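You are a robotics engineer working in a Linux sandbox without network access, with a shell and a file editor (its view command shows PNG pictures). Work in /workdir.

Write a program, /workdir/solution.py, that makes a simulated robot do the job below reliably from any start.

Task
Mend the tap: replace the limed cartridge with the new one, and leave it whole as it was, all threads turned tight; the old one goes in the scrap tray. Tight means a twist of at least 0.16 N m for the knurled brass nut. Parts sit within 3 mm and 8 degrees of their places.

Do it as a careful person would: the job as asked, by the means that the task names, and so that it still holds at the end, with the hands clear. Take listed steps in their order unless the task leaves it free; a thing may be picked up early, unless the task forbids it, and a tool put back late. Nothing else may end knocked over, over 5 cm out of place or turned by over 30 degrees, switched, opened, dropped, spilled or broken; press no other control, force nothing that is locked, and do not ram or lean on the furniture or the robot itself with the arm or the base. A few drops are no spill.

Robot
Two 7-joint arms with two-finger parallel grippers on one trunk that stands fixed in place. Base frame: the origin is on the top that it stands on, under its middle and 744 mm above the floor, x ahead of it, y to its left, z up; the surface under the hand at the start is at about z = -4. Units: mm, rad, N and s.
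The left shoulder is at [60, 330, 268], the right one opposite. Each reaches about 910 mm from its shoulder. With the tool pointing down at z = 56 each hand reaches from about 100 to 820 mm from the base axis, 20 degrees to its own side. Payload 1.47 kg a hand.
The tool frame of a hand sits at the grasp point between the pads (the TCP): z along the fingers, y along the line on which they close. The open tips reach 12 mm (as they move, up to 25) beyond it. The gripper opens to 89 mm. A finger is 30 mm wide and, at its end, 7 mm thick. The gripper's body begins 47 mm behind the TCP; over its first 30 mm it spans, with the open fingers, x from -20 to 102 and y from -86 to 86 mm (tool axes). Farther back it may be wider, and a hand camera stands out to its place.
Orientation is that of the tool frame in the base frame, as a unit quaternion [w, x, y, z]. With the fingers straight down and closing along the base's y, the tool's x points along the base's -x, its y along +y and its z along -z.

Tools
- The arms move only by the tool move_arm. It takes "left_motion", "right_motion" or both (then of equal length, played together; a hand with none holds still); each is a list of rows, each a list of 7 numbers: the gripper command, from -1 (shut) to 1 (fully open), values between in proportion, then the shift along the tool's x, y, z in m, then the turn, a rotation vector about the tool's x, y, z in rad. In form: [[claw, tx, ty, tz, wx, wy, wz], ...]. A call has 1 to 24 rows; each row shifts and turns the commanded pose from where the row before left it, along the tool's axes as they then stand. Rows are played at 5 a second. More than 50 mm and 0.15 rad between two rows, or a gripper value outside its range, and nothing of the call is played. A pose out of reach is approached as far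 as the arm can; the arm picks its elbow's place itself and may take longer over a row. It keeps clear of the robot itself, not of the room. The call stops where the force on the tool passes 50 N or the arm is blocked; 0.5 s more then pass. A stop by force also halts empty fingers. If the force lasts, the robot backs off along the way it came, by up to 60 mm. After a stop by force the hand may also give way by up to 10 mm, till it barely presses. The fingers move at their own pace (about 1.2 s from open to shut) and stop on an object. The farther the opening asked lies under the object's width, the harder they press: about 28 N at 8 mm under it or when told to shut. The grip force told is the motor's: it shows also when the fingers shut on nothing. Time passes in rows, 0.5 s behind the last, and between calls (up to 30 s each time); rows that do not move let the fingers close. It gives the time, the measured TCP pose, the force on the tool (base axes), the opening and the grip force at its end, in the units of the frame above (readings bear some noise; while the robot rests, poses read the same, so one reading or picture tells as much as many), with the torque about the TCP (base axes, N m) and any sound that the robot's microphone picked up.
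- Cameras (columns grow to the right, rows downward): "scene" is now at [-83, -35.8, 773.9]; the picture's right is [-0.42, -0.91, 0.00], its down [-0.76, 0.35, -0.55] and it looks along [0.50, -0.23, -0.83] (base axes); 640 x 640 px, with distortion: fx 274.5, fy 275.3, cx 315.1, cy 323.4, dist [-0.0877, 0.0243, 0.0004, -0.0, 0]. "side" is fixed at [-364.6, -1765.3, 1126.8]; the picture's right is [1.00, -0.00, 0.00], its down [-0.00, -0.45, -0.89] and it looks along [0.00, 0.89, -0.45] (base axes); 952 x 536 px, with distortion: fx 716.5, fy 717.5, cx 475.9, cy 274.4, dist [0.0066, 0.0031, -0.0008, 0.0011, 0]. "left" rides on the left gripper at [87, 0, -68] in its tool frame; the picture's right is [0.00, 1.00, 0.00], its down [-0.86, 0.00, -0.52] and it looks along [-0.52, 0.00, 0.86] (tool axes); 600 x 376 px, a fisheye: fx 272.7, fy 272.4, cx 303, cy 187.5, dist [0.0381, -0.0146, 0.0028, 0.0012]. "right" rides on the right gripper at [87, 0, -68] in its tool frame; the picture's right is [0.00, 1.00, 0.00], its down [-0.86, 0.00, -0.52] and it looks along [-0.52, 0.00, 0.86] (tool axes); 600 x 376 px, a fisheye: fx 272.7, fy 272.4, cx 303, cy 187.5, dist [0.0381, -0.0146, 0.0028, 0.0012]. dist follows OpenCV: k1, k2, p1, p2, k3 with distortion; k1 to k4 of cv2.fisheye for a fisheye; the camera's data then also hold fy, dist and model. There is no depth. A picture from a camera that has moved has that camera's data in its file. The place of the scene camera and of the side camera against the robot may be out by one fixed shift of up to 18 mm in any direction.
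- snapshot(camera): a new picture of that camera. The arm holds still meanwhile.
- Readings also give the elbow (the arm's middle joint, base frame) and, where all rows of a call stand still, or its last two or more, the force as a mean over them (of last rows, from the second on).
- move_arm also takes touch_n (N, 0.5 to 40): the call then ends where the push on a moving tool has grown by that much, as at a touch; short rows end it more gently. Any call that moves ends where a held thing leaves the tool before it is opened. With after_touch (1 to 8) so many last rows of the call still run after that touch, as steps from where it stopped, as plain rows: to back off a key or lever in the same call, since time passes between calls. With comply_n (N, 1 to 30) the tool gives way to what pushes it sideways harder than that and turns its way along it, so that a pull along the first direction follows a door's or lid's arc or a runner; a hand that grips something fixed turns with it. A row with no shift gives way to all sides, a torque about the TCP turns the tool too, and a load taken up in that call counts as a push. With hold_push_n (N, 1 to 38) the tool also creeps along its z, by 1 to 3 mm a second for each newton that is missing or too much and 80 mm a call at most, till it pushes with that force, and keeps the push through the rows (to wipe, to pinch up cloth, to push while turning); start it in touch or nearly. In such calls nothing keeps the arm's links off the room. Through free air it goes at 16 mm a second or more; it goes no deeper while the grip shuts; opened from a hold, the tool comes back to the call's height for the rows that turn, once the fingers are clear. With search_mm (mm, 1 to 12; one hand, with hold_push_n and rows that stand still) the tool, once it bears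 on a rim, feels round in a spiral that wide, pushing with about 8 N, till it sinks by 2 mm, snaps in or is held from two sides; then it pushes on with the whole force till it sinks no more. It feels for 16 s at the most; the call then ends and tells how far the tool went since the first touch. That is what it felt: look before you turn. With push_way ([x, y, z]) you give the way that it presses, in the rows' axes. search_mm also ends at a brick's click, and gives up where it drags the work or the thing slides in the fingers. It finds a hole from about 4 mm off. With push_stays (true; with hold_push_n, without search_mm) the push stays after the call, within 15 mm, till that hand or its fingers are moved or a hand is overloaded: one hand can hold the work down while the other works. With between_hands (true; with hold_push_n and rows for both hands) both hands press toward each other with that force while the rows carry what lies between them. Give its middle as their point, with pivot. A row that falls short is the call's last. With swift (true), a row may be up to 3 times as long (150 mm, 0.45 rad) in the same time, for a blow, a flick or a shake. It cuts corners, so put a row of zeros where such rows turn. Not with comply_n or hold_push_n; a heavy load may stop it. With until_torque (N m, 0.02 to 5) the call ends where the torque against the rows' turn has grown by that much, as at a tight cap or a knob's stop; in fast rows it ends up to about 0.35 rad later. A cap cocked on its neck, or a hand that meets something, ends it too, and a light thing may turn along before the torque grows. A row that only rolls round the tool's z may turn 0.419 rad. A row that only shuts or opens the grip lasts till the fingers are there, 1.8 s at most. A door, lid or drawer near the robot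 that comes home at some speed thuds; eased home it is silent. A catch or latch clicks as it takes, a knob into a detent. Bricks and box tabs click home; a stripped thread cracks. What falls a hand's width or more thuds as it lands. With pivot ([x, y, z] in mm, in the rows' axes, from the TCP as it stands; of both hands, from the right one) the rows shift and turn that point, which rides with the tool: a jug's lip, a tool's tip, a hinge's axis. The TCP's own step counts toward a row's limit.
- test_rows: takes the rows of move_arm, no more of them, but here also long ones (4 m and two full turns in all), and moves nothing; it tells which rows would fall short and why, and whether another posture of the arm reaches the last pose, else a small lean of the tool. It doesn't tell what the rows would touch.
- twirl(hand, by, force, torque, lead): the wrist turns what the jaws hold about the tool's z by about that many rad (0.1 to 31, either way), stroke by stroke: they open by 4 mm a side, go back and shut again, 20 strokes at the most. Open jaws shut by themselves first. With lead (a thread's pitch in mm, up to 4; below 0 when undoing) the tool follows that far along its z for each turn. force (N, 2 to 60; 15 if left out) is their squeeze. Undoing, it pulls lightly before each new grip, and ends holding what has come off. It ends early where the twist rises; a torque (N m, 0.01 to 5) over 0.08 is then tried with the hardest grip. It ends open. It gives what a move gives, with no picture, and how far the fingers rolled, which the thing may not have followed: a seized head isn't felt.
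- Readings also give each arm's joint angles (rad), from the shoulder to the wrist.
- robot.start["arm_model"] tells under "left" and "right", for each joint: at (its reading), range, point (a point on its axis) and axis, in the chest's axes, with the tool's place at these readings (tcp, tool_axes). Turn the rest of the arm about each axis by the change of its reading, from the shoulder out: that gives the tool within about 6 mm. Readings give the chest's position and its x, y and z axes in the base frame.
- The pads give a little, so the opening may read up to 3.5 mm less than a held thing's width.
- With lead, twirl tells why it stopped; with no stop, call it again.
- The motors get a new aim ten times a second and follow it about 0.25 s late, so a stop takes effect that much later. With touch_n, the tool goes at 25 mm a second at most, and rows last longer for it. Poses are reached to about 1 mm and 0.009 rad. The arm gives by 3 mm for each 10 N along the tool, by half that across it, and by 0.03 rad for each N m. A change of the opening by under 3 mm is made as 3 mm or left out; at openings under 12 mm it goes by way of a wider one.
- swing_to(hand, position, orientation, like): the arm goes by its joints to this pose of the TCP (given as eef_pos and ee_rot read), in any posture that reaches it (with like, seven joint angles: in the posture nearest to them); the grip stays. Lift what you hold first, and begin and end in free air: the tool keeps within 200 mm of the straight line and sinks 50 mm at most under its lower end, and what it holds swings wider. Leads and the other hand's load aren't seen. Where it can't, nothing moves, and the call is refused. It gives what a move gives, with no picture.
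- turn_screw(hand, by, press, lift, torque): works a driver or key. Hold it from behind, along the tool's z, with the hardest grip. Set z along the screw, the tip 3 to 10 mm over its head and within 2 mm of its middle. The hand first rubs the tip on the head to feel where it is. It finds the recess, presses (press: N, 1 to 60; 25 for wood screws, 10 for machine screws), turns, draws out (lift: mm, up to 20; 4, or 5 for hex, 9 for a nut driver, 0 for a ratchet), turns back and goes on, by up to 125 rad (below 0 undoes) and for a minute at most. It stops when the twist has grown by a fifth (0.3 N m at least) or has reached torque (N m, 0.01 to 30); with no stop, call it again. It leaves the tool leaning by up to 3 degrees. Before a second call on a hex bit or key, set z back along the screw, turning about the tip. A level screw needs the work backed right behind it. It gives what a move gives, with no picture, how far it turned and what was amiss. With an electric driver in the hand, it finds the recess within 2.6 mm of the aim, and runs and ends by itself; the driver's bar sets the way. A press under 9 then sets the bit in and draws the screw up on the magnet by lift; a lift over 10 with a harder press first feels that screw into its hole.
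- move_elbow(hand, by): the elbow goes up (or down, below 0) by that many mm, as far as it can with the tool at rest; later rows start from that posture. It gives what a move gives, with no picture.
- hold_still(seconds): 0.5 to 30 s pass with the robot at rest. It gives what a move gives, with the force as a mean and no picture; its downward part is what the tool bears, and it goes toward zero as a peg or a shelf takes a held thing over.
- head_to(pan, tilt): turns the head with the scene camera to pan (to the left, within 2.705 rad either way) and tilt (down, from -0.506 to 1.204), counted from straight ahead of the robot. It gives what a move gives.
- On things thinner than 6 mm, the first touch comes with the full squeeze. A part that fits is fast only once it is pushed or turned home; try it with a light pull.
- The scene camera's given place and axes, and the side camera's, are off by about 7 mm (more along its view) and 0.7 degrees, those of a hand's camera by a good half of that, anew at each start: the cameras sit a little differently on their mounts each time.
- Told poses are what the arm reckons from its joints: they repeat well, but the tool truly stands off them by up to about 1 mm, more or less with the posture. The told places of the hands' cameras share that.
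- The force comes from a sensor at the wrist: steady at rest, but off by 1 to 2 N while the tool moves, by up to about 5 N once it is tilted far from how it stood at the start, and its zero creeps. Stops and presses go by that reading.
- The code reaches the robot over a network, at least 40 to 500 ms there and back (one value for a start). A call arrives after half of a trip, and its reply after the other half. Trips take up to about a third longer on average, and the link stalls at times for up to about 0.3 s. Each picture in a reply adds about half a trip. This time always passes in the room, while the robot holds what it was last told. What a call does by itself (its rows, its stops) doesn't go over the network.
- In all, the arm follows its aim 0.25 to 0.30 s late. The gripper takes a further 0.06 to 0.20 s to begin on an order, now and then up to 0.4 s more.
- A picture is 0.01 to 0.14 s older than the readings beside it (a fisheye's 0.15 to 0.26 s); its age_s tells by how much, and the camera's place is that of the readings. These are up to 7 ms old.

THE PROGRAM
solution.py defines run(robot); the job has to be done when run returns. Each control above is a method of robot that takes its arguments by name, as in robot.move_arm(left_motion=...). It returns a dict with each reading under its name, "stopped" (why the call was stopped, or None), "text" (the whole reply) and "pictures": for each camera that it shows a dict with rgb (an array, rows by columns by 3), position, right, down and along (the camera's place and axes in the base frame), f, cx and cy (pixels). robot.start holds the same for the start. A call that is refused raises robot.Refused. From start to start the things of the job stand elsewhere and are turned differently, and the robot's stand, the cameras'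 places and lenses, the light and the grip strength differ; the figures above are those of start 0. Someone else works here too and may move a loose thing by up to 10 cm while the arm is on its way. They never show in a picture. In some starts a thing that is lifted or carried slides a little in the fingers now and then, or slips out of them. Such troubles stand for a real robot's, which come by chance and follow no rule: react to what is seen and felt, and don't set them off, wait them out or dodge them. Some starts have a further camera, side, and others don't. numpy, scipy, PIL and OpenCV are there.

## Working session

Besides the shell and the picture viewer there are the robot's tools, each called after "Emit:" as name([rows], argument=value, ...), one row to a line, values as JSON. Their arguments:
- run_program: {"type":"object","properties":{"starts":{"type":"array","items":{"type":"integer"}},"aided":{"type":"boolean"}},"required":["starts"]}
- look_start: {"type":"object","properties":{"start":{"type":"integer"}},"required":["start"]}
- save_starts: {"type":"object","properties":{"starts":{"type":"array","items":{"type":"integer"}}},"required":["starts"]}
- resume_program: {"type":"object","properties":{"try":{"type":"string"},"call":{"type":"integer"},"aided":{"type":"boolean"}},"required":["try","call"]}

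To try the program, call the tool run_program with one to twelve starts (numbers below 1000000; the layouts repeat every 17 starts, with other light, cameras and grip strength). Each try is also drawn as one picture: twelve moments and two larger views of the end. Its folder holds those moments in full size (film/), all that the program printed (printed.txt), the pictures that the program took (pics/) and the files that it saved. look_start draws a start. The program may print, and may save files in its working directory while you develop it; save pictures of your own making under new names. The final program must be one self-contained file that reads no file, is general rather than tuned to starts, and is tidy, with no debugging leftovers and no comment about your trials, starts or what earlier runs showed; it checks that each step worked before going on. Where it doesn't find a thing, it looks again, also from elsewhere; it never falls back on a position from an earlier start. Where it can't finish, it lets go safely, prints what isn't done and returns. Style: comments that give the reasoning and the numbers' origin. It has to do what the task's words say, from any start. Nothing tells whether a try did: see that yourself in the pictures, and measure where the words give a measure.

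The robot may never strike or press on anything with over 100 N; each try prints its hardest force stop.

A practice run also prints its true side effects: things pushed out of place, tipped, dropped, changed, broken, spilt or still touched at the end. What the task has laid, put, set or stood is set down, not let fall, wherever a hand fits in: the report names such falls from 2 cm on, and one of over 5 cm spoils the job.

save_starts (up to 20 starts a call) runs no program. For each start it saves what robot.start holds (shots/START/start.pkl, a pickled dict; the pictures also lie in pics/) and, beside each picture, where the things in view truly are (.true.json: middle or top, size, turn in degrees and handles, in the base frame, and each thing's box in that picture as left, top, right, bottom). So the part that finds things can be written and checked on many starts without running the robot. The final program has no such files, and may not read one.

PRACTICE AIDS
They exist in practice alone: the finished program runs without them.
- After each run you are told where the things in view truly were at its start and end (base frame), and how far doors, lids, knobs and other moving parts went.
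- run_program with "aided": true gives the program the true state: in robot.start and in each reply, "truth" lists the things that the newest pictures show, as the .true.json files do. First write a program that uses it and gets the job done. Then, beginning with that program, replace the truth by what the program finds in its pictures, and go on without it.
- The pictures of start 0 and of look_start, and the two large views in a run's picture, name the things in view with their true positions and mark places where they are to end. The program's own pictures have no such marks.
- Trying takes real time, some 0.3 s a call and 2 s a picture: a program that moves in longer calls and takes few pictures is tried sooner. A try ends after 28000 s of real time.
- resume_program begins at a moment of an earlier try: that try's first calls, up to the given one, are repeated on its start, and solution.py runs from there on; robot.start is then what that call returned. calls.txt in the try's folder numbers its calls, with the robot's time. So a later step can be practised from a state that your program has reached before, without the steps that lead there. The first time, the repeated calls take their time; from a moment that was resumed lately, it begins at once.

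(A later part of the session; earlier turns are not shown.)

```bash
cd /workdir && ls dev && wc -l dev/p*.py && cat dev/p0.py
```

```text
a1.py
base.py
build.sh
cam.py
col.py
dbg.py
e1.py
e10.py
e2.py
e3.py
e4.py
e5.py
e6.py
e7.py
e8.py
e9.py
ed.py
inject.py
lg.sh
lib.py
m0.py
mkcal.py
mont.py
mp.py
old
p0.py
p1a.py
p1b.py
p2.py
p3.py
stills.py
stub.py
sum.py
t1.py
t2.py
  288 dev/p0.py
  149 dev/p1a.py
  182 dev/p1b.py
  237 dev/p2.py
  601 dev/p3.py
 1457 total
"""Mend the tap: swap its limed cartridge for the new one and put it together again.

The hand that reaches the board best does all the work. Its camera, calibrated on the rim of the
board's mat, finds loose things; the tap's axis, the seats and the nut's tightness are felt.
Lengths are in mm, angles in rad, forces in N. Heights on the tap count from the board's top.
"""
from dataclasses import dataclass, field
from functools import partial
from itertools import dropwhile, product

import cv2
import numpy as np
from numpy.linalg import norm
from scipy.optimize import least_squares
from scipy.spatial.transform import Rotation

UP = np.array([0.0, 0.0, 1.0])
OPEN = 88.7          # the gripper's widest opening
GAPE = 18.0          # fingers that pass a part are this much wider apart than it is


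class Trouble(Exception):
    """A step that did not work out."""


# ---------------------------------------------------------------- geometry

def turn(vector):
    return Rotation.from_rotvec(vector).as_matrix()


def rotvec(matrix):
    return Rotation.from_matrix(matrix).as_rotvec()


def unit(vector):
    return vector / (norm(vector, axis=-1, keepdims=True) + 1e-9)


def wrap(angle):
    return (angle + np.pi) % (2 * np.pi) - np.pi


def heading(vector):
    return np.arctan2(vector[1], vector[0])


def level(angle):
    return np.stack([np.cos(angle), np.sin(angle), 0 * angle], -1)


def flat(vector):
    return np.asarray(vector) * [1.0, 1.0, 0.0]


def lean(toward, angle):
    """The turn that tips an upright thing toward a heading."""
    return turn(level(toward + np.pi / 2) * angle)


def down(yaw, pitch=0.0):
    """Tool axes with the fingers down and the hand camera looking toward yaw; a pitch raises the camera."""
    return lean(yaw, pitch) @ turn(UP * yaw) @ np.diag([-1.0, 1.0, -1.0])


def yaw_of(axes):
    """Inverse of down(); a lean of the tool is left out."""
    return np.arctan2(-axes[1, 0] - axes[0, 1], axes[1, 1] - axes[0, 0])


def apart(pose, other):
    """How far two poses of the tool differ, at the TCP or 60 mm from it."""
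    return max(norm(pose[0] - other[0]), 60 * norm(rotvec(pose[1].T @ other[1])))


def tip_reach(opening):
    """How far the tips stand beyond the TCP: they swing on 55 mm links, from 12 mm to 25 mm."""
    return np.sqrt(55.0 ** 2 - (opening / 2 - 8.9) ** 2) - 30.0


def hand_points(opening):
    """Points, 25 mm apart at most, that fill the gripper and the wrist, in the tool's axes."""
    half, tip = opening / 2, tip_reach(opening)
    boxes = [((-15, 15), (half, half + 7), (tip, tip)),              # fingertip
             ((-15, 15), (half, half + 14), (tip - 38, tip - 20)),   # finger
             ((-18, 18), (half + 10, half + 40), (-47, -18)),        # its links
             ((-30, 38), (0, 56), (-150, -55)),                      # body
             ((45, 102), (0, 25), (-97, -47)),                       # camera
             ((-60, -60), (0, 30), (-110, -75)),                     # box opposite the camera
             ((-48, 48), (0, 48), (-290, -170))]                     # wrist
    points = np.array([point for box in boxes for point in product(
        *(np.linspace(a, b, int(np.ceil((b - a) / 25)) + 1) for a, b in box))])
    return np.vstack([points, points * [1, -1, 1]])


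def closing_points(width):
    """Those of a hand that is open around a part, and those of one that is shut on it."""
    return np.unique(np.vstack([hand_points(width + GAPE), hand_points(width)]), axis=0)


def finger_points(opening):
    """Those of hand_points() that the hand's own camera sees, for each finger."""
    return [side[(side[:, 2] >= -47) & (side[:, 0] < 20)] for side in np.split(hand_points(opening), 2)]


# ---------------------------------------------------------------- the arms

class Rig:
    """The robot and its newest readings."""

    def __init__(self, robot):
        self.robot, self.reading = robot, robot.start

    def ask(self, control, **arguments):
        try:
            return getattr(self.robot, control)(**arguments)
        except self.robot.Refused as refusal:
            raise Trouble(f"the robot refused {control}: {refusal}") from None

    def do(self, control, **arguments):
        self.reading = self.ask(control, **arguments)

    def picture(self, camera):
        return self.ask("snapshot", camera=camera)["pictures"][camera]


class Hand:
    GIVE = np.array([0.15, 0.15, 0.3])   # mm per N with the tool down, from the data sheet

    def __init__(self, rig, side):
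        self.rig, self.side = rig, side
        self.sign = 1 if side == "left" else -1
        self.shoulder = np.array([60.0, 330.0 * self.sign, 268.0])
        self.claw, self.zero = 1.0, np.zeros(3)
        self.load = None     # the part in the fingers
        self.grasp = None    # its foot and its axes in the tool's axes, and the opening on it

    def read(self, name):
        return np.array(self.rig.reading[f"{self.side}_{name}"], float)

    @property
    def pos(self):
        return self.read("eef_pos")

    @property
    def axes(self):
        return Rotation.from_quat(np.roll(self.read("ee_rot"), -1)).as_matrix()

    @property
    def force(self):
        return self.read("wrist_force") - self.zero

    @property
    def opening(self):
        return float(self.read("grip_width"))

    def tare(self):
        self.zero = self.read("wrist_force")

    def span(self, point):
        """Level distance of a point from the shoulder."""
        return norm(flat(point - self.shoulder), axis=-1)

    def easy_yaw(self, point):
        """The yaw at which the last joint is in the middle of its range over this point."""
        return heading(self.shoulder - point)

    def yaws(self, point):
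        """The yaws that the last joint allows over a point, eight to a quarter turn."""
        return self.easy_yaw(point) + np.arange(-11, 12) * np.pi / 16

    def twist(self, pos=None, axes=None):
        """About how far the last joint is from the middle of its range, now or at a pose."""
        if pos is not None:
            return wrap(yaw_of(axes) - self.easy_yaw(pos))
        joint = self.sign * self.read("joint angles")[6]
        return joint + wrap(self.twist(self.pos, self.axes) - joint)

    def leans_well(self, pos, axes):
        """Leaning far toward the shoulder, the tool would line up with the forearm, and the elbow swing out."""
        return -axes[:, 2] @ level(self.easy_yaw(pos)) < 0.45

    def rows(self, poses, step=45.0, swing=0.14):
        """Rows along straight lines through poses. The tool turns the way its last joint can."""
        pos, axes, twist, rows = self.pos, self.axes, self.twist(), []
        for goal, goal_axes in poses:
            spin = (self.twist(goal, goal_axes) - twist
                    + wrap(self.easy_yaw(goal) - self.easy_yaw(pos)))
            tilt = rotvec(axes.T @ turn(-spin * UP) @ goal_axes)
            count = int(max(norm(goal - pos) / step, (abs(spin) + norm(tilt)) / swing)) + 1
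            frames = [turn(UP * spin * t) @ axes @ turn(tilt * t)
                      for t in np.linspace(0, 1, count + 1)]
            rows += [self.row(a.T @ (goal - pos) / count, rotvec(a.T @ b))
                     for a, b in zip(frames, frames[1:])]
            pos, axes, twist = goal, goal_axes, self.twist(goal, goal_axes)
        return rows

    def row(self, shift=(0, 0, 0), spin=(0, 0, 0)):
        return [self.claw, *(float(s) / 1000 for s in shift), *map(float, spin)]

    def play(self, rows, **options):
        """Play rows; False if a stop that was asked for ended them. A load is checked each time."""
        for first in range(0, len(rows), 24):
            self.rig.do("move_arm", **{f"{self.side}_motion": rows[first:first + 24]}, **options)
            why = self.rig.reading["stopped"] or ""
            # Empty fingers get this stop too, on leaving a part that they pressed on.
            left = "left the tool" in why
            if self.load and (left or self.opening < self.grasp[2] - 3):
                raise Trouble(f"the {self.load.name} slipped in the fingers")
            if why and not (options or left):
                raise Trouble(f"the {self.side} arm was stopped: {why}")
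            if why:
                return False
        return True

    def can_reach(self, poses):
        reply = self.rig.ask("test_rows", **{f"{self.side}_motion": self.rows(poses, 250, 0.6)[:24]})
        return "every row is in reach" in reply["text"]

    def go(self, pos, axes=None, step=45.0, within=3.0):
        """Move through free air. A pose out of reach raises no stop, so the arrival is checked."""
        axes = self.axes if axes is None else axes
        for _ in range(3):
            self.play(self.rows([(pos, axes)], step))
            miss = apart((self.pos, self.axes), (pos, axes))
            if miss < within:
                return
        if miss > max(within, 3.0):
            raise Trouble(f"the {self.side} arm does not reach {pos.round()}")

    def creep(self, pos, axes):
        """Move where something might be in the way: slowly, and no farther than a light touch."""
        if not self.play(self.rows([(pos, axes)], 10), touch_n=7):
            self.shift(-self.axes[:, 2] * 12)
            raise Trouble("the hand met something on its way")
        if norm(self.pos - pos) > 0.8:
            self.go(pos, axes, within=0.8)

    def shift(self, by, step=45.0, **options):
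        count = int(norm(by) / step) + 1
        return self.play([self.row(self.axes.T @ by / count)] * count, **options)

    def roll(self, angle, rise=0.0, step=0.4, **options):
        """Turn about the tool's own axis, anticlockwise as seen from above."""
        count = int(abs(angle) / step) + 1
        return self.play([self.row(-UP * rise / count, -UP * angle / count)] * count, **options)

    def grip(self, opening):
        claw = float(np.clip(opening / OPEN * 2 - 1, -1, 1))
        if claw != self.claw:
            self.claw = claw
            self.play([self.row()])

    def take(self, part, width):
        """Shut the fingers on a part, which from then on rides with the hand."""
        self.grip(0)
        self.say('take', part) #D
        if abs(self.opening - width) > 4:
            raise Trouble(f"the fingers did not get hold of the {part.name}")
        self.grasp = ((part.at - self.pos) @ self.axes, self.axes.T @ part.axes, self.opening)
        self.load, part.at = part, None

    def release(self):
        part, self.load = self.load, None
        part.at, part.axes = self.pos + self.axes @ self.grasp[0], self.axes @ self.grasp[1]
        self.grip(self.grasp[2] + GAPE)

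    def load_points(self):
        return self.grasp[0] + self.load.shape.points @ self.grasp[1].T

    def pos_to_set(self, place, axes):
        """Where the TCP is when, with these tool axes, the load rests on a place."""
        foot, held, _ = self.grasp
        middle = axes @ (foot + held @ self.load.shape.middle)
        return place - flat(middle) - UP * (self.load_points() @ axes[2]).min()

    def touch_down(self, depth, step=1.5):
        """Sink till something bears; short rows keep the force after the stop's delay low."""
        self.tare()
        return not self.shift(-UP * depth, step, touch_n=2.5)

    def relax(self):
        """Give way till the arm no longer strains against what it holds."""
        for _ in range(3):
            if norm(self.force) > 1.5:
                self.shift(self.force * self.GIVE)
```

```bash
cd /workdir && cat dev/p3.py
```

```text
# ---------------------------------------------------------------- the job

SEEN = 0.42          # likeness from which a thing counts as found; its surroundings reach about 0.35
CONFIRMED = 0.34     # enough where it is expected; bare mat reaches about 0.15
LEAD = 2.0           # of the nut's thread
STROKE = 4.4         # of the wrist's last joint, which ends at 3.05 rad either way
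TIGHT = 0.26         # N m: well over the 0.16 asked for, and under the 0.3 that undoing takes


class Job:
    def __init__(self, robot):
        self.rig, self.bench = Rig(robot), Bench()
        self.hand, self.other = Hand(self.rig, "left"), Hand(self.rig, "right")
        self.mount = np.zeros(6)   # how the working hand's camera is off its told pose
        self.lever_way = None      # where the lever pointed at the start

    # ------------------------------------------------------------ moving about

    def rest(self, hand):
        """Ahead of its own shoulder the hand is clear of the work and of the room beside it."""
        pos = np.array([310.0, 430.0 * hand.sign, 380.0])
        hand.go(pos, down(hand.easy_yaw(pos) + np.clip(hand.twist(), -2.2, 2.2)), within=40)

    def over_tap(self, height):
        return self.bench.tap + UP * height

    def tap_axes(self, twist):
        return down(self.hand.easy_yaw(self.bench.tap) + twist)

    def lever_axes(self):
        """Tool axes over the tap with the jaws beside the lever's arm."""
        twist = wrap(self.bench.lever.way - self.hand.easy_yaw(self.bench.tap))
        return self.tap_axes(min(twist, wrap(twist + np.pi), key=abs))

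    def way_over(self, pos, axes):
        """Poses that lead straight up and then across to over a place, with all above the tap."""
        hand, bench = self.hand, self.bench
        # Turned while it leans far, the tool would wind up the wrist; so it goes across upright.
        first, last = (down(yaw_of(end)) if end[2, 2] > -0.88 else end for end in (hand.axes, axes))
        points = np.vstack([hand_points(hand.opening)] + ([hand.load_points()] if hand.load else []))
        hanging = -min((points @ frame[2]).min() for frame in (hand.axes, first, last, axes))
        tap_top = hand.load.meets if hand.load in (bench.limed, bench.new) else STEM_TOP
        perched = [part.points[:, 2].max() for part in bench.things if part.at is not None]
        height = max([bench.tap[2] + tap_top] + perched) + 14 + hanging
        here, there = (flat(end) + UP * max(height, end[2]) for end in (hand.pos, pos))
        way = [(hand.pos, hand.axes), (here, hand.axes), (here, first), (there, last), (there, axes)]
        return [pose for before, pose in zip(way, way[1:-1]) if apart(before, pose) > 3 < apart(pose, way[-1])] + way[-1:]

    def go_over(self, pos, axes, within=5.0):
        *way, end = self.way_over(pos, axes)
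        for pose in way:
            self.hand.go(*pose, step=15 if self.hand.load else 30, within=max(within, 5))
        self.hand.go(*end, step=25 if self.hand.load else 45, within=within)

    def reachable(self, poses, complaint):
        """The first of the poses that the arm can get to and away from; near misses are not tried again."""
        missed = []
        for pose in poses:
            pos, axes = pose[:2]
            back = pos - axes[:, 2] * 70
            if all(apart(pose, old) > 11 for old in missed):
                if self.hand.can_reach(self.way_over(pos, axes) + [(pos, axes), (back, axes), (back + UP * 110, axes)]):
                    return pose
                missed.append(pose)
        raise Trouble(complaint)

    # ------------------------------------------------------------ looking

    def look(self):
        hand = self.hand
        in_front = finger_points(hand.opening) + ([hand.load_points()] if hand.load else [])
        return View(self.rig.picture(hand.side), self.mount, [hand.pos + points @ hand.axes.T for points in in_front])

    def look_from(self, point, twist):
        """A view with the hand as near a point as its reach allows."""
        hand = self.hand
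        span = hand.span(point)
        point = point + level(hand.easy_yaw(point)) * (span - np.clip(span, 250, 640))
        if not hand.load:
            hand.grip(OPEN)
        self.go_over(point, down(hand.easy_yaw(point) + twist), within=40)
        return self.look()

    def look_around(self, point):
        """Views of a point from four sides, with the hand over the board, clear of the leaflet and the trunk."""
        point = self.bench.place(np.clip(self.bench.local(point), [-70, -200, 195], [110, 200, 195]))
        side = np.copysign(1, self.hand.twist())
        return [self.look_from(point, side * twist) for twist in (2.0, 0.7, -0.6, -1.9)]

    def locate_tap(self):
        """Calibrate the camera on the mat's rim; the lever then shows the tap's axis and its front."""
        bench, lever = self.bench, self.bench.lever
        bench.tap, facing, self.mount, fitted = calibrate(bench.bare, bench.tap, bench.facing)
        merit, lever.at, lever.axes = bench.spot_on_tap(bench.bare, lever, reach=TAP_OFF + 5)
        print('CAL', bench.tap, facing, self.mount, fitted, merit, lever.at) #D
        bench.tap[:2] = lever.at[:2]
        bench.facing = facing if np.cos(lever.way - facing) < 0 else facing + np.pi
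        return fitted > 250 and merit > CONFIRMED   # about 600 points of the rim are in view

    def measure_tap(self):
        """Choose the hand, and let it see and feel where the tap is. False if it isn't there."""
        bench = self.bench
        ends = bench.place([[0, -170, 0], [0, 170, 0]])
        self.hand, self.other = sorted((self.hand, self.other), key=lambda hand: hand.span(ends).max())
        hand = self.hand
        self.rest(self.other)
        # Only views from different places and heights tell a turn of the camera on its mount
        # from a shift, and from a turn of the board.
        side = np.copysign(1, hand.twist())
        bench.bare = [self.look_from(bench.place([0, left, height]), side * twist) for left, height, twist
                      in ((0, 330, 2.0), (0, 205, 0.7), (140, 280, 0.2), (-140, 280, -0.6), (0, 205, -1.9))]
        if not self.locate_tap():
            return False
        # They can't tell its height on the mount from the board's: that takes a touch on the lever.
        hand.grip(0)
        top = bench.lever.height + tip_reach(0)
        hand.go(bench.lever.at + UP * (top + 30), self.lever_axes())
        felt = hand.touch_down(55)
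        bench.tap[2] = hand.pos[2] - top - bench.lever.seat
        hand.shift(UP * (14 if felt else 55))
        return felt and self.locate_tap()

    def survey(self):
        """Find the mat by the head's camera, at need with the arms aside and the head turned; then all else."""
        bench, views = self.bench, []
        for pan in (None, 0.0, 0.7, -0.7):
            if pan is not None:
                self.rest(self.hand)
                self.rest(self.other)
                self.rig.do("head_to", pan=pan, tilt=0.95)
            views.append(View(self.rig.picture("scene")))
            green_share, bench.tap, bench.facing = find_mat(views)
            if green_share > 0.55 and self.measure_tap():
                break
        else:
            raise Trouble("the tap is not to be seen on its board")
        self.lever_way = bench.lever.way
        for part in (bench.lever, bench.cover, bench.nut, bench.ring, bench.limed):
            part.at = self.over_tap(part.seat)
        for thing in (bench.tray, bench.new):
            if not self.recognise(thing, bench.bare, bench.tap):
                self.find(thing, bench.tap)

    def recognise(self, thing, views, around):
        merit, foot, axes = self.bench.sighting(views, thing, around)
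        self.hand.seen('SIGHT', thing, merit, foot, axes) #D
        if merit > SEEN:
            thing.at, thing.axes = foot, axes
        return merit > SEEN

    def find(self, thing, around):
        """Seek a thing around a point, then from both ends of the board; from afar, look again closely."""
        for point in (around, *self.bench.place([[0, 170, 0], [0, -170, 0]])):
            if self.recognise(thing, self.look_around(point), point) and (
                    norm(flat(thing.at - point)) < 90 or self.recognise(thing, self.look_around(thing.at), thing.at)):
                return
        raise Trouble(f"the {thing.name} is nowhere to be seen")

    def still_there(self, thing, view):
        """Whether a loose thing lies about as it did; if so, its place is brought up to date."""
        merit, foot, axes = self.bench.spot([view], thing, thing.axes, thing.middle, reach=8, swing=0.3)
        self.hand.seen('still', thing, merit, foot, axes) #D
        if merit > CONFIRMED:
            thing.at, thing.axes = foot, axes
        return merit > CONFIRMED

    def way_is_free(self, view, points):
        """Whether the mat is bare under points; if not, something was moved, and all is looked at anew."""
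        bench = self.bench
        if bench.is_bare(view, points):
            return True
        print('RETRY not bare') #D
        here = self.hand.pos
        views = self.look_around(here)
        for thing in bench.things:
            # Things are moved by 100 mm at most.
            if thing.at is not None and not bench.on_tap(thing.at) and norm(flat(thing.at - here)) < 200:
                self.recognise(thing, views, here)
        return False

    # ------------------------------------------------------------ taking off the tap

    def seize(self, part, axes, height=None):
        """Grip a part on the tap. Giving way then centres the hand along the jaws' line."""
        hand = self.hand
        pos = self.over_tap(self.bench.local(part.at)[2] + part.hold if height is None else height)
        if abs(hand.opening - part.gape) > 4:
            hand.grip(part.gape)
        if norm(hand.pos - pos) > 25:
            self.go_over(self.over_tap(182), axes)
        elif norm(hand.axes - axes) > 0.1:
            hand.go(hand.pos, axes)
        hand.creep(pos, axes)
        hand.tare()
        hand.take(part, part.width)
        hand.relax()
        jaws = flat(hand.axes[:, 1])
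        self.bench.tap += jaws * ((hand.pos - self.bench.tap) @ jaws)

    def pop_off(self, part):
        """The lever and the cover snap on and let go at a pull just under the tap's weight."""
        hand = self.hand
        if part is self.bench.lever:
            self.seize(part, self.lever_axes())
        else:
            # Two grips at right angles tell the tap's axis by feel, better than the camera does.
            side = np.copysign(1, hand.twist())
            self.seize(part, self.tap_axes(side * 1.2))
            hand.release()
            self.seize(part, self.tap_axes(side * (1.2 - np.pi / 2)))
        hand.shift(UP * 9)
        hand.say('POP', part, 'body') #D

    def unscrew(self, nut):
        hand = self.hand
        rise = LEAD * STROKE / (2 * np.pi)
        for stroke in range(9):
            self.seize(nut, self.tap_axes(-STROKE / 2), nut.seat + nut.hold + min(stroke * rise, 6))
            hand.roll(STROKE, rise)
            # A trial lift takes 5 N on the thread and only the nut's weight off it.
            hand.shift(UP * 3)
            hand.say('stroke', nut) #D
            if hand.force[2] > -2.5:
                hand.shift(UP * 3)
                if hand.force[2] > -2.5:
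                    return
            hand.relax()
            hand.release()
            hand.roll(-STROKE)
        raise Trouble("the nut does not come off its thread")

    def twist_out(self, cartridge):
        """Its seal holds more than the tap weighs, but slides at a light pull while it is turned."""
        hand = self.hand
        # First half way, which bares more of its body for the grip that carries it.
        for goal in (cartridge.seat + 10, cartridge.meets + 3):
            if hand.load:
                hand.release()
            foot = self.bench.local(cartridge.at)[2]
            tips = max(foot + cartridge.tips, cartridge.meets + 2)   # over the tap's neck
            self.seize(cartridge, self.tap_axes(-1.8), tips + tip_reach(cartridge.width))
            end, way = hand.pos[2] + goal - foot, 1
            for _ in range(30):
                if hand.pos[2] > end:
                    break
                way = -np.sign(hand.twist()) if abs(hand.twist()) > 1.7 else way
                hand.roll(0.5 * way, np.clip(0.4 * (hand.force[2] + 11), -2, 3), step=0.17)
                hand.say('twist', cartridge, 'body') #D
            else:
                raise Trouble(f"the {cartridge.name} does not come out")
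            hand.relax()

    def lift_clear(self):
        """Lift the load off the tap. Were the tap hanging on, its weight would show within a few mm."""
        hand, part = self.hand, self.hand.load
        if hand.force[2] > -6:
            hand.shift(UP * 5)
        if hand.force[2] < -6:
            hand.relax()
            hand.release()
            raise Trouble(f"the {part.name} does not come off the tap")
        self.go_over(hand.pos, hand.axes)
        hand.say('off', part, 'body') #D

    def take_off(self, part):
        bench = self.bench
        if part in (bench.lever, bench.cover):
            self.pop_off(part)
        elif part is bench.nut:
            self.unscrew(part)
        elif part is bench.ring:
            self.seize(part, self.tap_axes(np.clip(self.hand.twist(), -1.5, 1.5)))
        else:
            self.twist_out(part)
        self.lift_clear()

    # ------------------------------------------------------------ setting down and picking up

    def set_down(self, pos, axes):
        """From over the place, and gently from the height of the tallest loose thing on."""
        hand, part = self.hand, self.hand.load
        hand.go(pos + UP * 85, axes, step=25)
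        hand.creep(pos + UP * 12, axes)
        if not hand.touch_down(22, step=2):
            raise Trouble(f"the {part.name} found nothing to stand on")
        hand.say('down', part) #D
        hand.release()
        hand.go(hand.pos - axes[:, 2] * (part.height - part.tips + 25), step=20, within=15)

    def park(self, part):
        hand, bench = self.hand, self.bench
        for _ in range(3):
            pos, axes = self.reachable(bench.parking_poses(hand, self.other),
                                       f"there is no room on the mat for the {part.name}")
            bench.used.append(flat(pos) + UP * bench.tap[2])
            self.go_over(pos, axes)
            points = np.vstack([hand.load_points(), *finger_points(part.gape)])
            if self.way_is_free(self.look(), pos + points @ axes.T):
                break
        self.set_down(pos, axes)

    def tray_pose(self):
        """The tool's pose for setting its load in the tray; at the ends of the arm's reach it leans."""
        hand, tray = self.hand, self.bench.tray.at
        span, out = hand.span(tray), hand.easy_yaw(tray) + np.pi
        nearer = np.clip(np.clip(span, 300, 650) - span, -15, 15)
        # The wrist is about 330 mm over the load's foot, and has to stay 270 to 680 mm from the shoulder.
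        axes = down(out + np.pi, np.arcsin((span + nearer - np.clip(span + nearer, 270, 680)) / 330))
        return hand.pos_to_set(tray + level(out) * nearer + UP * 4, axes), axes

    def scrap(self, part):
        bench = self.bench
        self.go_over(*self.tray_pose())
        if not self.still_there(bench.tray, self.look()):
            self.find(bench.tray, bench.tray.at)
        self.go_over(*self.tray_pose())
        self.set_down(*self.tray_pose())
        part.axes = part.rests[0]
        if not self.seen_scrapped():
            raise Trouble(f"the {part.name} is not in the tray")

    def seen_scrapped(self):
        """Look whether the limed cartridge is in the tray; either of them may have been moved."""
        bench = self.bench
        view = self.look_from(bench.tray.at + UP * 200, 0)
        for thing in (bench.tray, bench.limed):
            if not self.still_there(thing, view):
                self.find(thing, thing.at)
        return bench.in_tray(bench.limed.middle)

    def grip_yaws(self, part):
        """Yaws for gripping a standing part: if there is room, two at right angles, which centre it."""
        hand, bench = self.hand, self.bench
        if part is bench.lever:
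            def ease(side):
                twists = wrap(side + np.array([part.way - hand.easy_yaw(part.at),
                                               self.lever_way - hand.easy_yaw(bench.tap)]))
                return min(bench.grip_room(part, part.at, [part.way + side])[0], 8) - 8 * abs(twists).max()
            return [part.way + max((0, np.pi), key=ease)]
        yaws = hand.yaws(part.at)
        rooms = bench.grip_room(part, part.at, yaws)
        pairs = np.minimum(rooms[:-8], rooms[8:])
        best = np.argmax(np.minimum(pairs, 25) - 0.1 * abs(np.arange(15) - 7))
        return [yaws[best], yaws[best + 8]] if pairs[best] > 4 else [yaws[np.argmax(rooms)]]

    def pick_up(self, part):
        """Grip a standing part as it is to go on. It is looked at from above, and again at the last moment."""
        hand = self.hand
        tip = turn(np.cross(UP, part.axes[:, 2]))
        fingers = np.vstack(finger_points(part.gape)) - UP * part.hold
        for looked_anew in (False, True):
            axes = tip @ down(self.grip_yaws(part)[0])
            hand.grip(part.gape)
            self.go_over(part.at, axes)
            view = self.look()
            if not self.still_there(part, view):
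                raise Trouble(f"the {part.name} is not where it was")
            if looked_anew or self.way_is_free(view, part.at + fingers @ axes.T):
                break
        hand.creep(part.at - axes[:, 2] * (part.height + tip_reach(part.gape) + 25), axes)
        if not self.still_there(part, self.look()):
            raise Trouble(f"the {part.name} is not where it was")
        pos = part.at - axes[:, 2] * part.hold
        for yaw in self.grip_yaws(part):
            if hand.load:
                hand.release()
            axes = tip @ down(yaw)
            hand.go(pos + axes[:, 2] * ((hand.pos - pos) @ axes[:, 2]), axes)
            hand.creep(pos, axes)
            hand.take(part, part.width)

    def rescue(self, part):
        """Move a fallen part to a free place, and turn it toward upright as far as one grip can."""
        hand = self.hand
        pos, axes, width = self.reachable(self.bench.rescue_poses(hand, part),
                                          f"the hand can't get at the {part.name}")
        hand.grip(width + GAPE)
        self.go_over(pos, axes)
        hand.creep(pos, axes)
        hand.tare()
        hand.take(part, width)
        hand.relax()
        self.lift_clear()
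        self.park(part)

    # ------------------------------------------------------------ putting on the tap

    def ease_in(self, limit, spin=0.0):
        """Push in small steps and give way sideways, up to a force. True if the part went on."""
        hand = self.hand
        start = hand.pos[2]
        for _ in range(14):
            if hand.force[2] > limit or hand.pos[2] < start - 4:
                break
            push = flat(hand.force) * hand.GIVE - UP * 1.3
            hand.play([hand.row(hand.axes.T @ push, UP * spin)])
            hand.say('  ease') #D
        return hand.pos[2] < start - 4

    def feed_on(self, part, axes):
        """Lower a part onto the tap till it rests near its seat; where it catches, try beside."""
        hand = self.hand
        home = self.over_tap(part.seat + part.hold)
        self.go_over(home, axes, within=1.0)
        hand.say('over', part) #D
        hand.touch_down(hand.pos[2] - self.over_tap(part.meets + 8 + part.hold)[2], step=3)
        around = [level(angle) * radius for radius, count in ((1.3, 4), (2.5, 8))
                  for angle in np.arange(count) * 2 * np.pi / count]
        for offset in [np.zeros(3)] + around:
            hand.go(flat(home + axes @ offset) + UP * hand.pos[2], axes, within=0.5)
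            hand.tare()
            for _ in range(4):
                hand.shift(UP * (home[2] - 2 - hand.pos[2]), 1.2, touch_n=2.5)
                hand.say(f'TOUCH {part.name} gap {hand.pos[2] - home[2]:.1f} off {offset.round(1)}', part) #D
                # Seal, thread and snaps begin within 13 mm of the seat; a rim stops it 19 mm or more over it.
                if hand.pos[2] < home[2] + 13:
                    return
                if part is self.bench.new:
                    if self.ease_in(12, 0.1):
                        return
                    break
                if not self.ease_in(4):
                    break
            hand.relax()
            hand.shift(UP * 2.5)
        raise Trouble(f"the {part.name} does not go onto the tap")

    def press_home(self, part):
        """Let go, press on the part's top with the fingertips, and tell by the height if it is home."""
        hand = self.hand
        hand.relax()
        hand.release()
        home = self.over_tap(part.seat + part.height + tip_reach(part.straddle))
        above = 32 if part is self.bench.new else 14
        hand.go(home + UP * above, step=15, within=0.8)
        hand.grip(part.straddle)
        if not hand.touch_down(above + 4):
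            raise Trouble(f"the {part.name} is not to be felt on the tap")
        for _ in range(30):
            if hand.force[2] > part.push - 1 or "snap" in self.rig.reading["text"]:
                break
            hand.shift(flat(hand.force) * 0.1 - UP * min(2.5, 0.4 * (part.push - hand.force[2]) + 0.3))
        proud = hand.pos[2] - home[2]
        hand.say(f'HOME {part.name} {proud:.1f}', part) #D
        hand.relax()
        hand.go(self.over_tap(190), step=20)
        if abs(proud) > 2:
            raise Trouble(f"the {part.name} sits {proud:.1f} mm off its place")

    def screw_on(self, nut):
        hand = self.hand
        rise = LEAD * STROKE / (2 * np.pi)
        for stroke in range(1, 10):
            hand.shift(-UP * 1.0)
            stiff = not hand.roll(-STROKE, -rise, step=0.2, until_torque=0.12)
            hand.say('screw', nut) #D
            hand.release()
            if stiff:
                break
            hand.roll(STROKE)
            self.seize(nut, self.tap_axes(STROKE / 2), nut.seat + nut.hold + max(6.5 - stroke * rise, 0))
        self.seize(nut, self.tap_axes(max(hand.twist(), -1.0)), nut.seat + nut.hold)
        zero = hand.read("moment")[2]
        for _ in range(30):
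            hand.roll(-0.04)
            hand.say('tighten', nut) #D
            if hand.read("moment")[2] - zero >= TIGHT:
                return
        raise Trouble("the nut does not come tight")

    def check_lever(self):
        lever = self.bench.lever
        self.hand.grip(OPEN)
        merit, lever.at, lever.axes = self.bench.spot_on_tap([self.look()], lever)
        self.hand.seen('AIM', lever, merit, lever.at, lever.axes); print('AIMED', np.degrees(wrap(lever.way - self.lever_way))) #D
        # Five of the eight degrees allowed; the rest is for the camera's error.
        if abs(wrap(lever.way - self.lever_way)) > np.radians(5):
            raise Trouble("the lever does not point as it did")

    def put_on(self, part):
        bench = self.bench
        if part is bench.lever:
            axes = down(yaw_of(turn(UP * self.lever_way) @ self.hand.grasp[1].T))
        else:
            axes = self.tap_axes(STROKE / 2 if part is bench.nut else np.clip(self.hand.twist(), -0.6, 1.5))
        self.feed_on(part, axes)
        if part is bench.nut:
            self.screw_on(part)
        self.press_home(part)
        if part is bench.lever:
            self.check_lever()

    # ------------------------------------------------------------ the steps, and making good

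    def let_go(self):
        """After a step has failed: park what the hand still carries, open it and take it up."""
        hand = self.hand
        # Fingers that lost their part take a second to shut.
        self.rig.do("hold_still", seconds=1.5)
        if hand.load and hand.opening < 6:
            hand.release()
        if hand.load:
            hand.grasp = (*hand.grasp[:2], hand.opening)
            if self.bench.on_tap(hand.pos):
                self.lift_clear()
            self.park(hand.load)
        hand.grip(hand.opening + 8)
        self.go_over(hand.pos, down(yaw_of(hand.axes)), within=40)

    def at_hand(self, part):
        """Whether a part is straight on the tap, or stands free on the mat with room to grip it."""
        bench, upright = self.bench, part.axes[2, 2]   # a cosine; a loose lever's is 0.97
        if bench.on_tap(part.at):
            return upright > 0.99
        return (upright > 0.9 and bench.lies_free(part, part.points, 3)
                and bench.grip_room(part, part.at, self.grip_yaws(part)).min() > 2)

    def recover(self, part):
        """Find out where a part is, and stand it up on the mat unless it is at hand or done with."""
        self.let_go()
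        for _ in range(5):
            self.find(part, part.at)
            if self.scrapped(part) or self.at_hand(part):
                return
            self.rescue(part)
        raise Trouble(f"the {part.name} does not stand up")

    def scrapped(self, part):
        return part is self.bench.limed and self.bench.in_tray(part.middle)

    def move(self, part, deliver, tries=7):
        """Take a part from wherever it is and deliver it; when that goes wrong, make good and start over."""
        for number in range(tries):
            try:
                if number:
                    self.recover(part)
                loose = not self.bench.on_tap(part.at)
                if self.scrapped(part) or loose and deliver == self.park:
                    return
                (self.pick_up if loose else self.take_off)(part)
                return deliver(part)
            except Trouble as trouble:
                if number == tries - 1:
                    raise
                print(f"Trying again: {trouble}.")
                self.hand.say('RETRY', part) #D

    def take_out_limed(self):
        limed = self.bench.limed
        try:
            self.move(limed, self.scrap)
        except Trouble as trouble:
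            # With the old cartridge out but astray, the tap can still be made whole.
            if self.hand.load or self.bench.on_tap(limed.at):
                raise
            print(f"Going on although {trouble}.")

    def tidy_up(self):
        if not self.seen_scrapped():
            self.recover(self.bench.limed)
            self.move(self.bench.limed, self.scrap)

    def steps(self):
        bench = self.bench
        outer = [bench.lever, bench.cover, bench.nut, bench.ring]
        return {"find the tap": self.survey,
                **{f"take off the {part.name}": partial(self.move, part, self.park) for part in outer},
                "take out the limed cartridge": self.take_out_limed,
                **{f"put on the {part.name}": partial(self.move, part, self.put_on)
                   for part in [bench.new] + outer[::-1]},
                "see that the limed cartridge is in the tray": self.tidy_up}

    def withdraw(self):
        """Whatever the hand still holds is lowered till it bears, and the hand goes up clear."""
        hand = self.hand
        part, hand.load = hand.load, None
        if part and hand.opening > 6:
            hand.touch_down(250, step=3)
        hand.grip(hand.opening + GAPE)
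        hand.go(flat(hand.pos) + UP * max(hand.pos[2], 300), within=60)


def succeeds(step):
    try:
        step()
    except Trouble as trouble:
        print(f"Stopped: {trouble}.")
        return False
    return True


def run(robot):
    job = Job(robot)
    steps = job.steps()
    undone = list(dropwhile(lambda name: succeeds(steps[name]), steps))
    succeeds(job.withdraw)
    if undone:
        print("Not done:", ", ".join(undone))
    else:
        print("The tap is mended and whole, and the limed cartridge is in the scrap tray.")
    print('\n'*3000) #D
```

```bash
cd /workdir && cat dev/p2.py
```

```text
# ---------------------------------------------------------------- the bench

STEM_TOP = 138.4     # the highest point of the tap without its lever
TIPPED = 0.23        # a loose lever tips by this much, onto the end of its arm
WAYS = np.vstack([circle(1), UP])
LEANS = np.vstack([circle(angle)[::6] for angle in np.arange(0, 1.15, 0.05)])   # of the tool, as rotation vectors


def bounds(points):
    """A convex block around points and under them, as how far they reach along each of WAYS."""
    return (points @ WAYS.T).max(axis=0)


def righting(up, load, hand):
    """The lean of the tool that stands its load most nearly upright, and the angle then lacking.

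    All is in the tool's axes. The hand has to stay over the load's lowest point: barely at the tips,
    and by more farther back, where its shape is known less well.
    """
    leans = turn(np.vstack([LEANS, np.cross(UP, up)]))
    verticals = -leans[:, 2]
    hanging = -(verticals @ load.T).min(axis=1)
    spare = hanging + (verticals @ hand.T - 0.12 * (hand[:, 2].max() - hand[:, 2])).min(axis=1)
    # A lever stood on the end of its arm would fall from high up.
    best = np.argmax(verticals @ up + np.minimum(spare, 0) - 2 * (hanging > hanging[0] + 10))
    return leans[best], np.arccos(np.clip(verticals[best] @ up, -1, 1))


class Bench:
    """Where things are, and where that leaves room for the hand."""

    def __init__(self):
        self.tap = None       # the tap's axis at the board's top
        self.facing = None    # heading from the spout's mouth to the tap and on to the leaflet
        self.bare = []        # views from before any part came off the tap
        self.used = []        # places chosen before for setting a part down
        upright, on_side, inverted = (turn([angle, 0, 0]) for angle in (0, np.pi / 2, np.pi))
        any_way = [upright, on_side, inverted]
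        cartridge = Shape([(circle(15), 0, 34), (circle(9), 34, 54), (circle(5), 54, 78)], tinted_to=54)
        self.lever = Thing("lever", Shape([(circle(15.5), 0, 24.5), (oblong(10, 74, 7.7), 14.5, 23.5)]), "black",
                           [lean(0, TIPPED), upright, lean(0, 0.11) @ on_side, lean(0, 0.11) @ on_side.T, inverted],
                           16, 25, width=32, tips=2.5, seat=119.5, meets=STEM_TOP, push=44)
        self.cover = Thing("cover", Shape([(circle(25.5), 0, 43)], [(10, 44), (24, 0)]), "chrome", any_way,
                           28, 44, width=56, tips=10, seat=70, meets=109, straddle=28, push=36)
        self.nut = Thing("nut", Shape([(circle(22.5), 0, 35.5)], [(9.5, 35.5), (18.5, 0)]), "brass", any_way,
                         23.5, 36, width=47, tips=5, seat=73, meets=105, straddle=28)
        self.ring = Thing("ring", Shape([(circle(14.5), 0, 11)], [(9, 11), (9, 0)]), "red", any_way[:2],
                          14.5, 11, width=29, tips=1.2, seat=94, meets=114, straddle=22, push=5)
        self.limed = Thing("limed cartridge", cartridge, "lime", any_way[:2],
                           15, 78.4, width=30, tips=15, seat=60, meets=84)
        self.new = Thing("new cartridge", cartridge, "blue", any_way[:2],
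                         15, 78.4, width=18, tips=35.5, seat=60, meets=84, push=25)
        self.tray = Thing("scrap tray", Shape([(oblong(-54, 54, 54), 0, 25)]), "red", [upright], 55, 25)
        self.things = [self.lever, self.cover, self.nut, self.ring, self.limed, self.new, self.tray]

    @property
    def axes(self):
        return turn(UP * self.facing)

    def place(self, local):
        """The point that lies so far behind the tap, to its left and over the board."""
        return self.tap + np.asarray(local) @ self.axes.T

    def local(self, points):
        return (points - self.tap) @ self.axes

    def on_tap(self, point):
        return norm(flat(point - self.tap)) < 15 and point[2] > self.tap[2] + 50

    def in_tray(self, points):
        return abs((points - self.tray.at) @ self.tray.axes)[..., :2].max(axis=-1) < 52

    def floor(self, points, thing):
        """Height of what a thing would lie on at these points: table, board, tap plate or tray."""
        back, left, _ = self.local(points).T
        # A thing on the table has its middle well outside the board, so 8 mm are allowed for error.
        height = np.where((abs(left) < 308) & (abs(back - TAP_OFF) < 138), 0, -12)
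        height = self.tap[2] + np.where(np.maximum(abs(back), abs(left)) < 52, 8, height)
        if thing is self.tray or self.tray.at is None:
            return height
        return np.where(self.in_tray(points), self.tray.at[2] + 4, height)

    def blocks(self, skip):
        """All that stands about, but for one thing."""
        solids = [circle(80) + [60, y, 330] for y in (-330, 330)] + [circle(70) + UP * 900]   # the robot
        solids += map(self.place, (circle(29) + UP * 84,                 # the tap's body
                                   oblong(-102, 0, 12) + UP * 62,        # its spout
                                   circle(15) + [-25, 260, 14],          # a small block on the board
                                   oblong(-50, 50, 50) + UP * 8))        # the tap's plate
        solids += [self.place(oblong(-15, 15, 15) + stop) for stop in oblong(-45, 45, 45) + UP * 8]
        solids += [thing.points for thing in self.things if thing is not skip and thing.at is not None]
        return np.array([bounds(points) for points in solids])

    def room(self, points, blocks):
        """Least distance of points from blocks and from the leaflet.

        That stands 155 mm or more behind the tap, leans back and is 255 mm high.
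        """
        back, _, up = self.local(points).T
        return min(((points @ WAYS.T)[:, None] - blocks).max(axis=2).min(),
                   np.maximum(0.9 * (150 + 0.45 * up - back), up - 255).min())

    def grip_room(self, part, foot, yaws):
        """The room that the hand has, at each of these yaws, for gripping a part that stands at a place."""
        points, blocks = hand_points(part.gape), self.blocks(part)
        return np.array([self.room(foot + UP * part.hold + points @ down(yaw).T, blocks) for yaw in yaws])

    def lies_free(self, thing, points, gap):
        """Whether a thing at these points is on the mat, and so near nothing that it might lean on it."""
        return (self.room(points, self.blocks(thing)) > gap
                and np.all(abs(self.local(points)[:, :2] - [TAP_OFF, 0]) < MAT[::-1] + 3))

    def parking_poses(self, hand, other):
        """Poses of the tool, the best first, that set its load on a free part of the mat, upright if it can be."""
        part, load = hand.load, hand.load_points()
        blocks, fingers = self.blocks(part), closing_points(hand.opening)
        leaning, _ = righting(hand.grasp[1] @ part.rests[0][2], load, fingers)
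        places, poses = [], []
        for local in product(range(-80, 101, 20), range(-240, 241, 20), [0]):
            place = self.place(local)
            free = self.room(place[None], blocks) - part.radius
            if 280 < hand.span(place) < 660 and free > 20:
                # A part that may topple or roll needs mat around it; and the other arm needs room.
                edge = MAT[1] - abs(local[0] - TAP_OFF)
                cramp = max(0, 270 - other.span(place), 270 - norm(flat(other.pos - place)))
                again = sum(norm(place - old) < 30 for old in self.used)
                places.append((0.5 * min(free, 55) + 0.15 * min(edge, 70) - 0.03 * norm(local)
                               - 0.5 * cramp - 10 * again, place))
        for merit, place in sorted(places, key=lambda entry: -entry[0])[:25]:
            yaws = hand.yaws(place)
            rooms = self.grip_room(part, place, yaws)
            for yaw in yaws:
                axes = down(yaw) @ leaning
                pos = hand.pos_to_set(place, axes)
                room = min(self.room(pos + fingers @ axes.T, blocks), self.room(pos + load @ axes.T, blocks) - 10)
                on_mat = abs(self.local(pos + load @ axes.T)[:, 0] - TAP_OFF).max() < MAT[1]
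                wrist = hand.span(pos - 247 * axes[:, 2])
                if room > 6 and on_mat and 250 < wrist < 670 and hand.leans_well(pos, axes):
                    poses.append((merit + 15 * np.mean(rooms > 15) + min(room, 30)
                                  - 3 * abs(wrap(yaw - yaw_of(hand.axes))), pos, axes))
        return [pose[1:] for pose in sorted(poses, key=lambda pose: -pose[0])]

    def rescue_grips(self, hand, part):
        """Ways to grip a part that lies anyhow: the point, the part's width there, and the yaws that suit."""
        top, either_way = part.axes[:, 2], np.array([0, np.pi])
        # High on the part, so that the fingers' corners are off the mat when it stands again.
        point = part.at + top * min(0.62 * part.height, 25)
        if part is not self.lever:
            return [(point, 2 * part.radius, hand.yaws(point)[::2] if abs(top[2]) > 0.99 else heading(top) + either_way)]
        along, arm = part.way + either_way, [part.at + part.axes @ [reach, 0, 19] for reach in (62, 40)]
        if abs(top[2]) < 0.5:
            # Held by the flats of its arm, it lets the hand lean farthest.
            return [(end + UP * 2, 9, along) for end in arm] + [(part.middle, part.height, along)]
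        grips = [(point, part.width, np.r_[along, along - 0.4, along + 0.4])] + [(end, 15, along) for end in arm]
        # On its back it has to be turned about its arm.
        return grips + ([(part.at, part.width, along + np.pi / 2)] if top[2] < 0 else [])

    def rescue_poses(self, hand, part):
        """Poses of the tool for those grips, each with its width, the best first.

        Leaning one way now and the other way when it sets the part down, the hand gives it a quarter turn.
        """
        blocks, points, poses = self.blocks(part), part.points, []
        if points[:, 2].min() < self.tap[2] - 4:   # it reaches down to the table
            blocks = np.vstack([blocks, bounds(self.place(oblong(TAP_OFF - 130, TAP_OFF + 130, 300)))])
        for point, width, yaws in self.rescue_grips(hand, part):
            fingers = closing_points(width)
            for yaw, pitch, roll, aside, rise in product(
                    yaws, (-0.4, -0.2, 0, 0.4, 0.8), (0, -0.3, 0.3), (0, -7, 7), (0, 4)):
                axes = down(yaw, pitch) @ turn([roll, 0, 0])
                pos = point + axes @ [aside, 0, 10 - tip_reach(width)]
                # The tips stay over what the part lies on, and over a lever's arm that runs under them.
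                along, across, _ = abs((points - point) @ down(yaw)).T
                under = max([points[:, 2].min(), *points[(along < 20) & (across > width / 2 + 3), 2]])
                pos += axes[:, 2] / axes[2, 2] * (max(under + 1.5 - pos[2] - (fingers @ axes[2]).min(), 0) + rise)
                room = self.room(pos + fingers @ axes.T, blocks)
                # Hand and blocks are modelled a few mm too large, and a touch stops the hand.
                if room > -8 and hand.leans_well(pos, axes):
                    _, lacking = righting(part.axes @ part.rests[0][2] @ axes, (points - pos) @ axes, fingers)
                    shallow = max((point - pos) @ axes[:, 2] - tip_reach(width) + 10, 0)
                    poses.append((min(room, 6) + 3 * min(room, 0) - 12 * lacking - 3 * abs(pitch) - 25 * abs(roll)
                                  - 0.6 * shallow - 0.3 * (abs(aside) + abs(hand.twist(pos, axes))), pos, axes, width))
        return [pose[1:] for pose in sorted(poses, key=lambda pose: -pose[0])]

    def tap_solids(self):
        return [self.place(np.vstack([outline + UP * low, outline + UP * high])) for outline, low, high
                in ((circle(28), 8, 114), (circle(6), 114, STEM_TOP), (oblong(-100, 0, 11), 30, 60))]

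    def spot(self, views, thing, rest, place, reach=16.0, swing=np.pi):
        """The likeliest pose (likeness, foot, axes) of a loose thing that lies so near a place."""
        for view in views:
            view.hide(self.tap_solids())
        round_from_above = thing not in (self.lever, self.tray) and abs(rest[2, 2]) > 0.9
        return fit(views, thing, rest, place, reach, 0 if round_from_above else swing, self.floor)

    def spot_on_tap(self, views, part, reach=3.0, tilt=0.0):
        """The likeliest pose of a part on the tap: anywhere on its way down it or, with a tilt, cocked on the stem."""
        for view in views:
            view.hide([])
        low, high = (part.meets - 10, STEM_TOP) if tilt else (part.seat - 7, part.meets + 7)
        return fit(views, part, np.eye(3), self.tap + UP * (low + high) / 2 + part.shape.middle, reach,
                   np.pi if part is self.lever else 0, play=(high - low) / 2, tilt=tilt)

    def sighting(self, views, thing, around):
        """The likeliest pose of a thing anywhere in the views, however it may lie."""
        def weigh(merit, foot, axes):
            # What looked the same before the part came off is something else, and so are the
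            # leaflet's drawings.
            old = 0 if thing in (self.new, self.tray) else likeness(self.bare, thing, foot[None], axes[None])[0]
            return merit - max(old - 0.2, 0) - (self.local(foot)[0] > 200), foot, axes

        for view in views + self.bare:
            view.hide(self.tap_solids())
        lying = max((weigh(*self.spot(views, thing, rest, place)) for place, rest
                     in product(patches(views, thing, flat(around) + UP * self.tap[2]), thing.rests)),
                    key=lambda pose: pose[0])
        if thing is self.tray:
            return lying
        _, foot, axes = lying
        askew = []
        if not self.lies_free(thing, foot + thing.shape.points @ axes.T, 8):
            askew.append(weigh(*fit(views, thing, axes, foot + axes @ thing.shape.middle, 5, 0.2, play=14, tilt=0.6)))
        askew.append(self.spot_on_tap(views, thing, reach=10, tilt=0.6))
        # With more freedom any pose fits a little better, so one that is askew has to be clearly better.
        return max([lying, self.spot_on_tap(views, thing)] + [(merit - 0.07, *pose) for merit, *pose in askew],
                   key=lambda pose: pose[0])

    def is_bare(self, view, points):
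        """Whether the mat is still bare under those of the points that hang low over it."""
        view.hide(self.tap_solids() + [thing.points for thing in self.things if thing.at is not None])
        local = self.local(points)
        local = local[(local[:, 2] < 80) & (abs(local[:, 0] - TAP_OFF) < MAT[1] - 6) & (abs(local[:, 1]) < 240)
                      & (abs(local[:, :2]).max(axis=1) > 70)]
        pixels = view.project(self.place(flat(local)))
        return np.sum(view.shows(pixels) & ~is_mat(view.sample(pixels))) < 4
```

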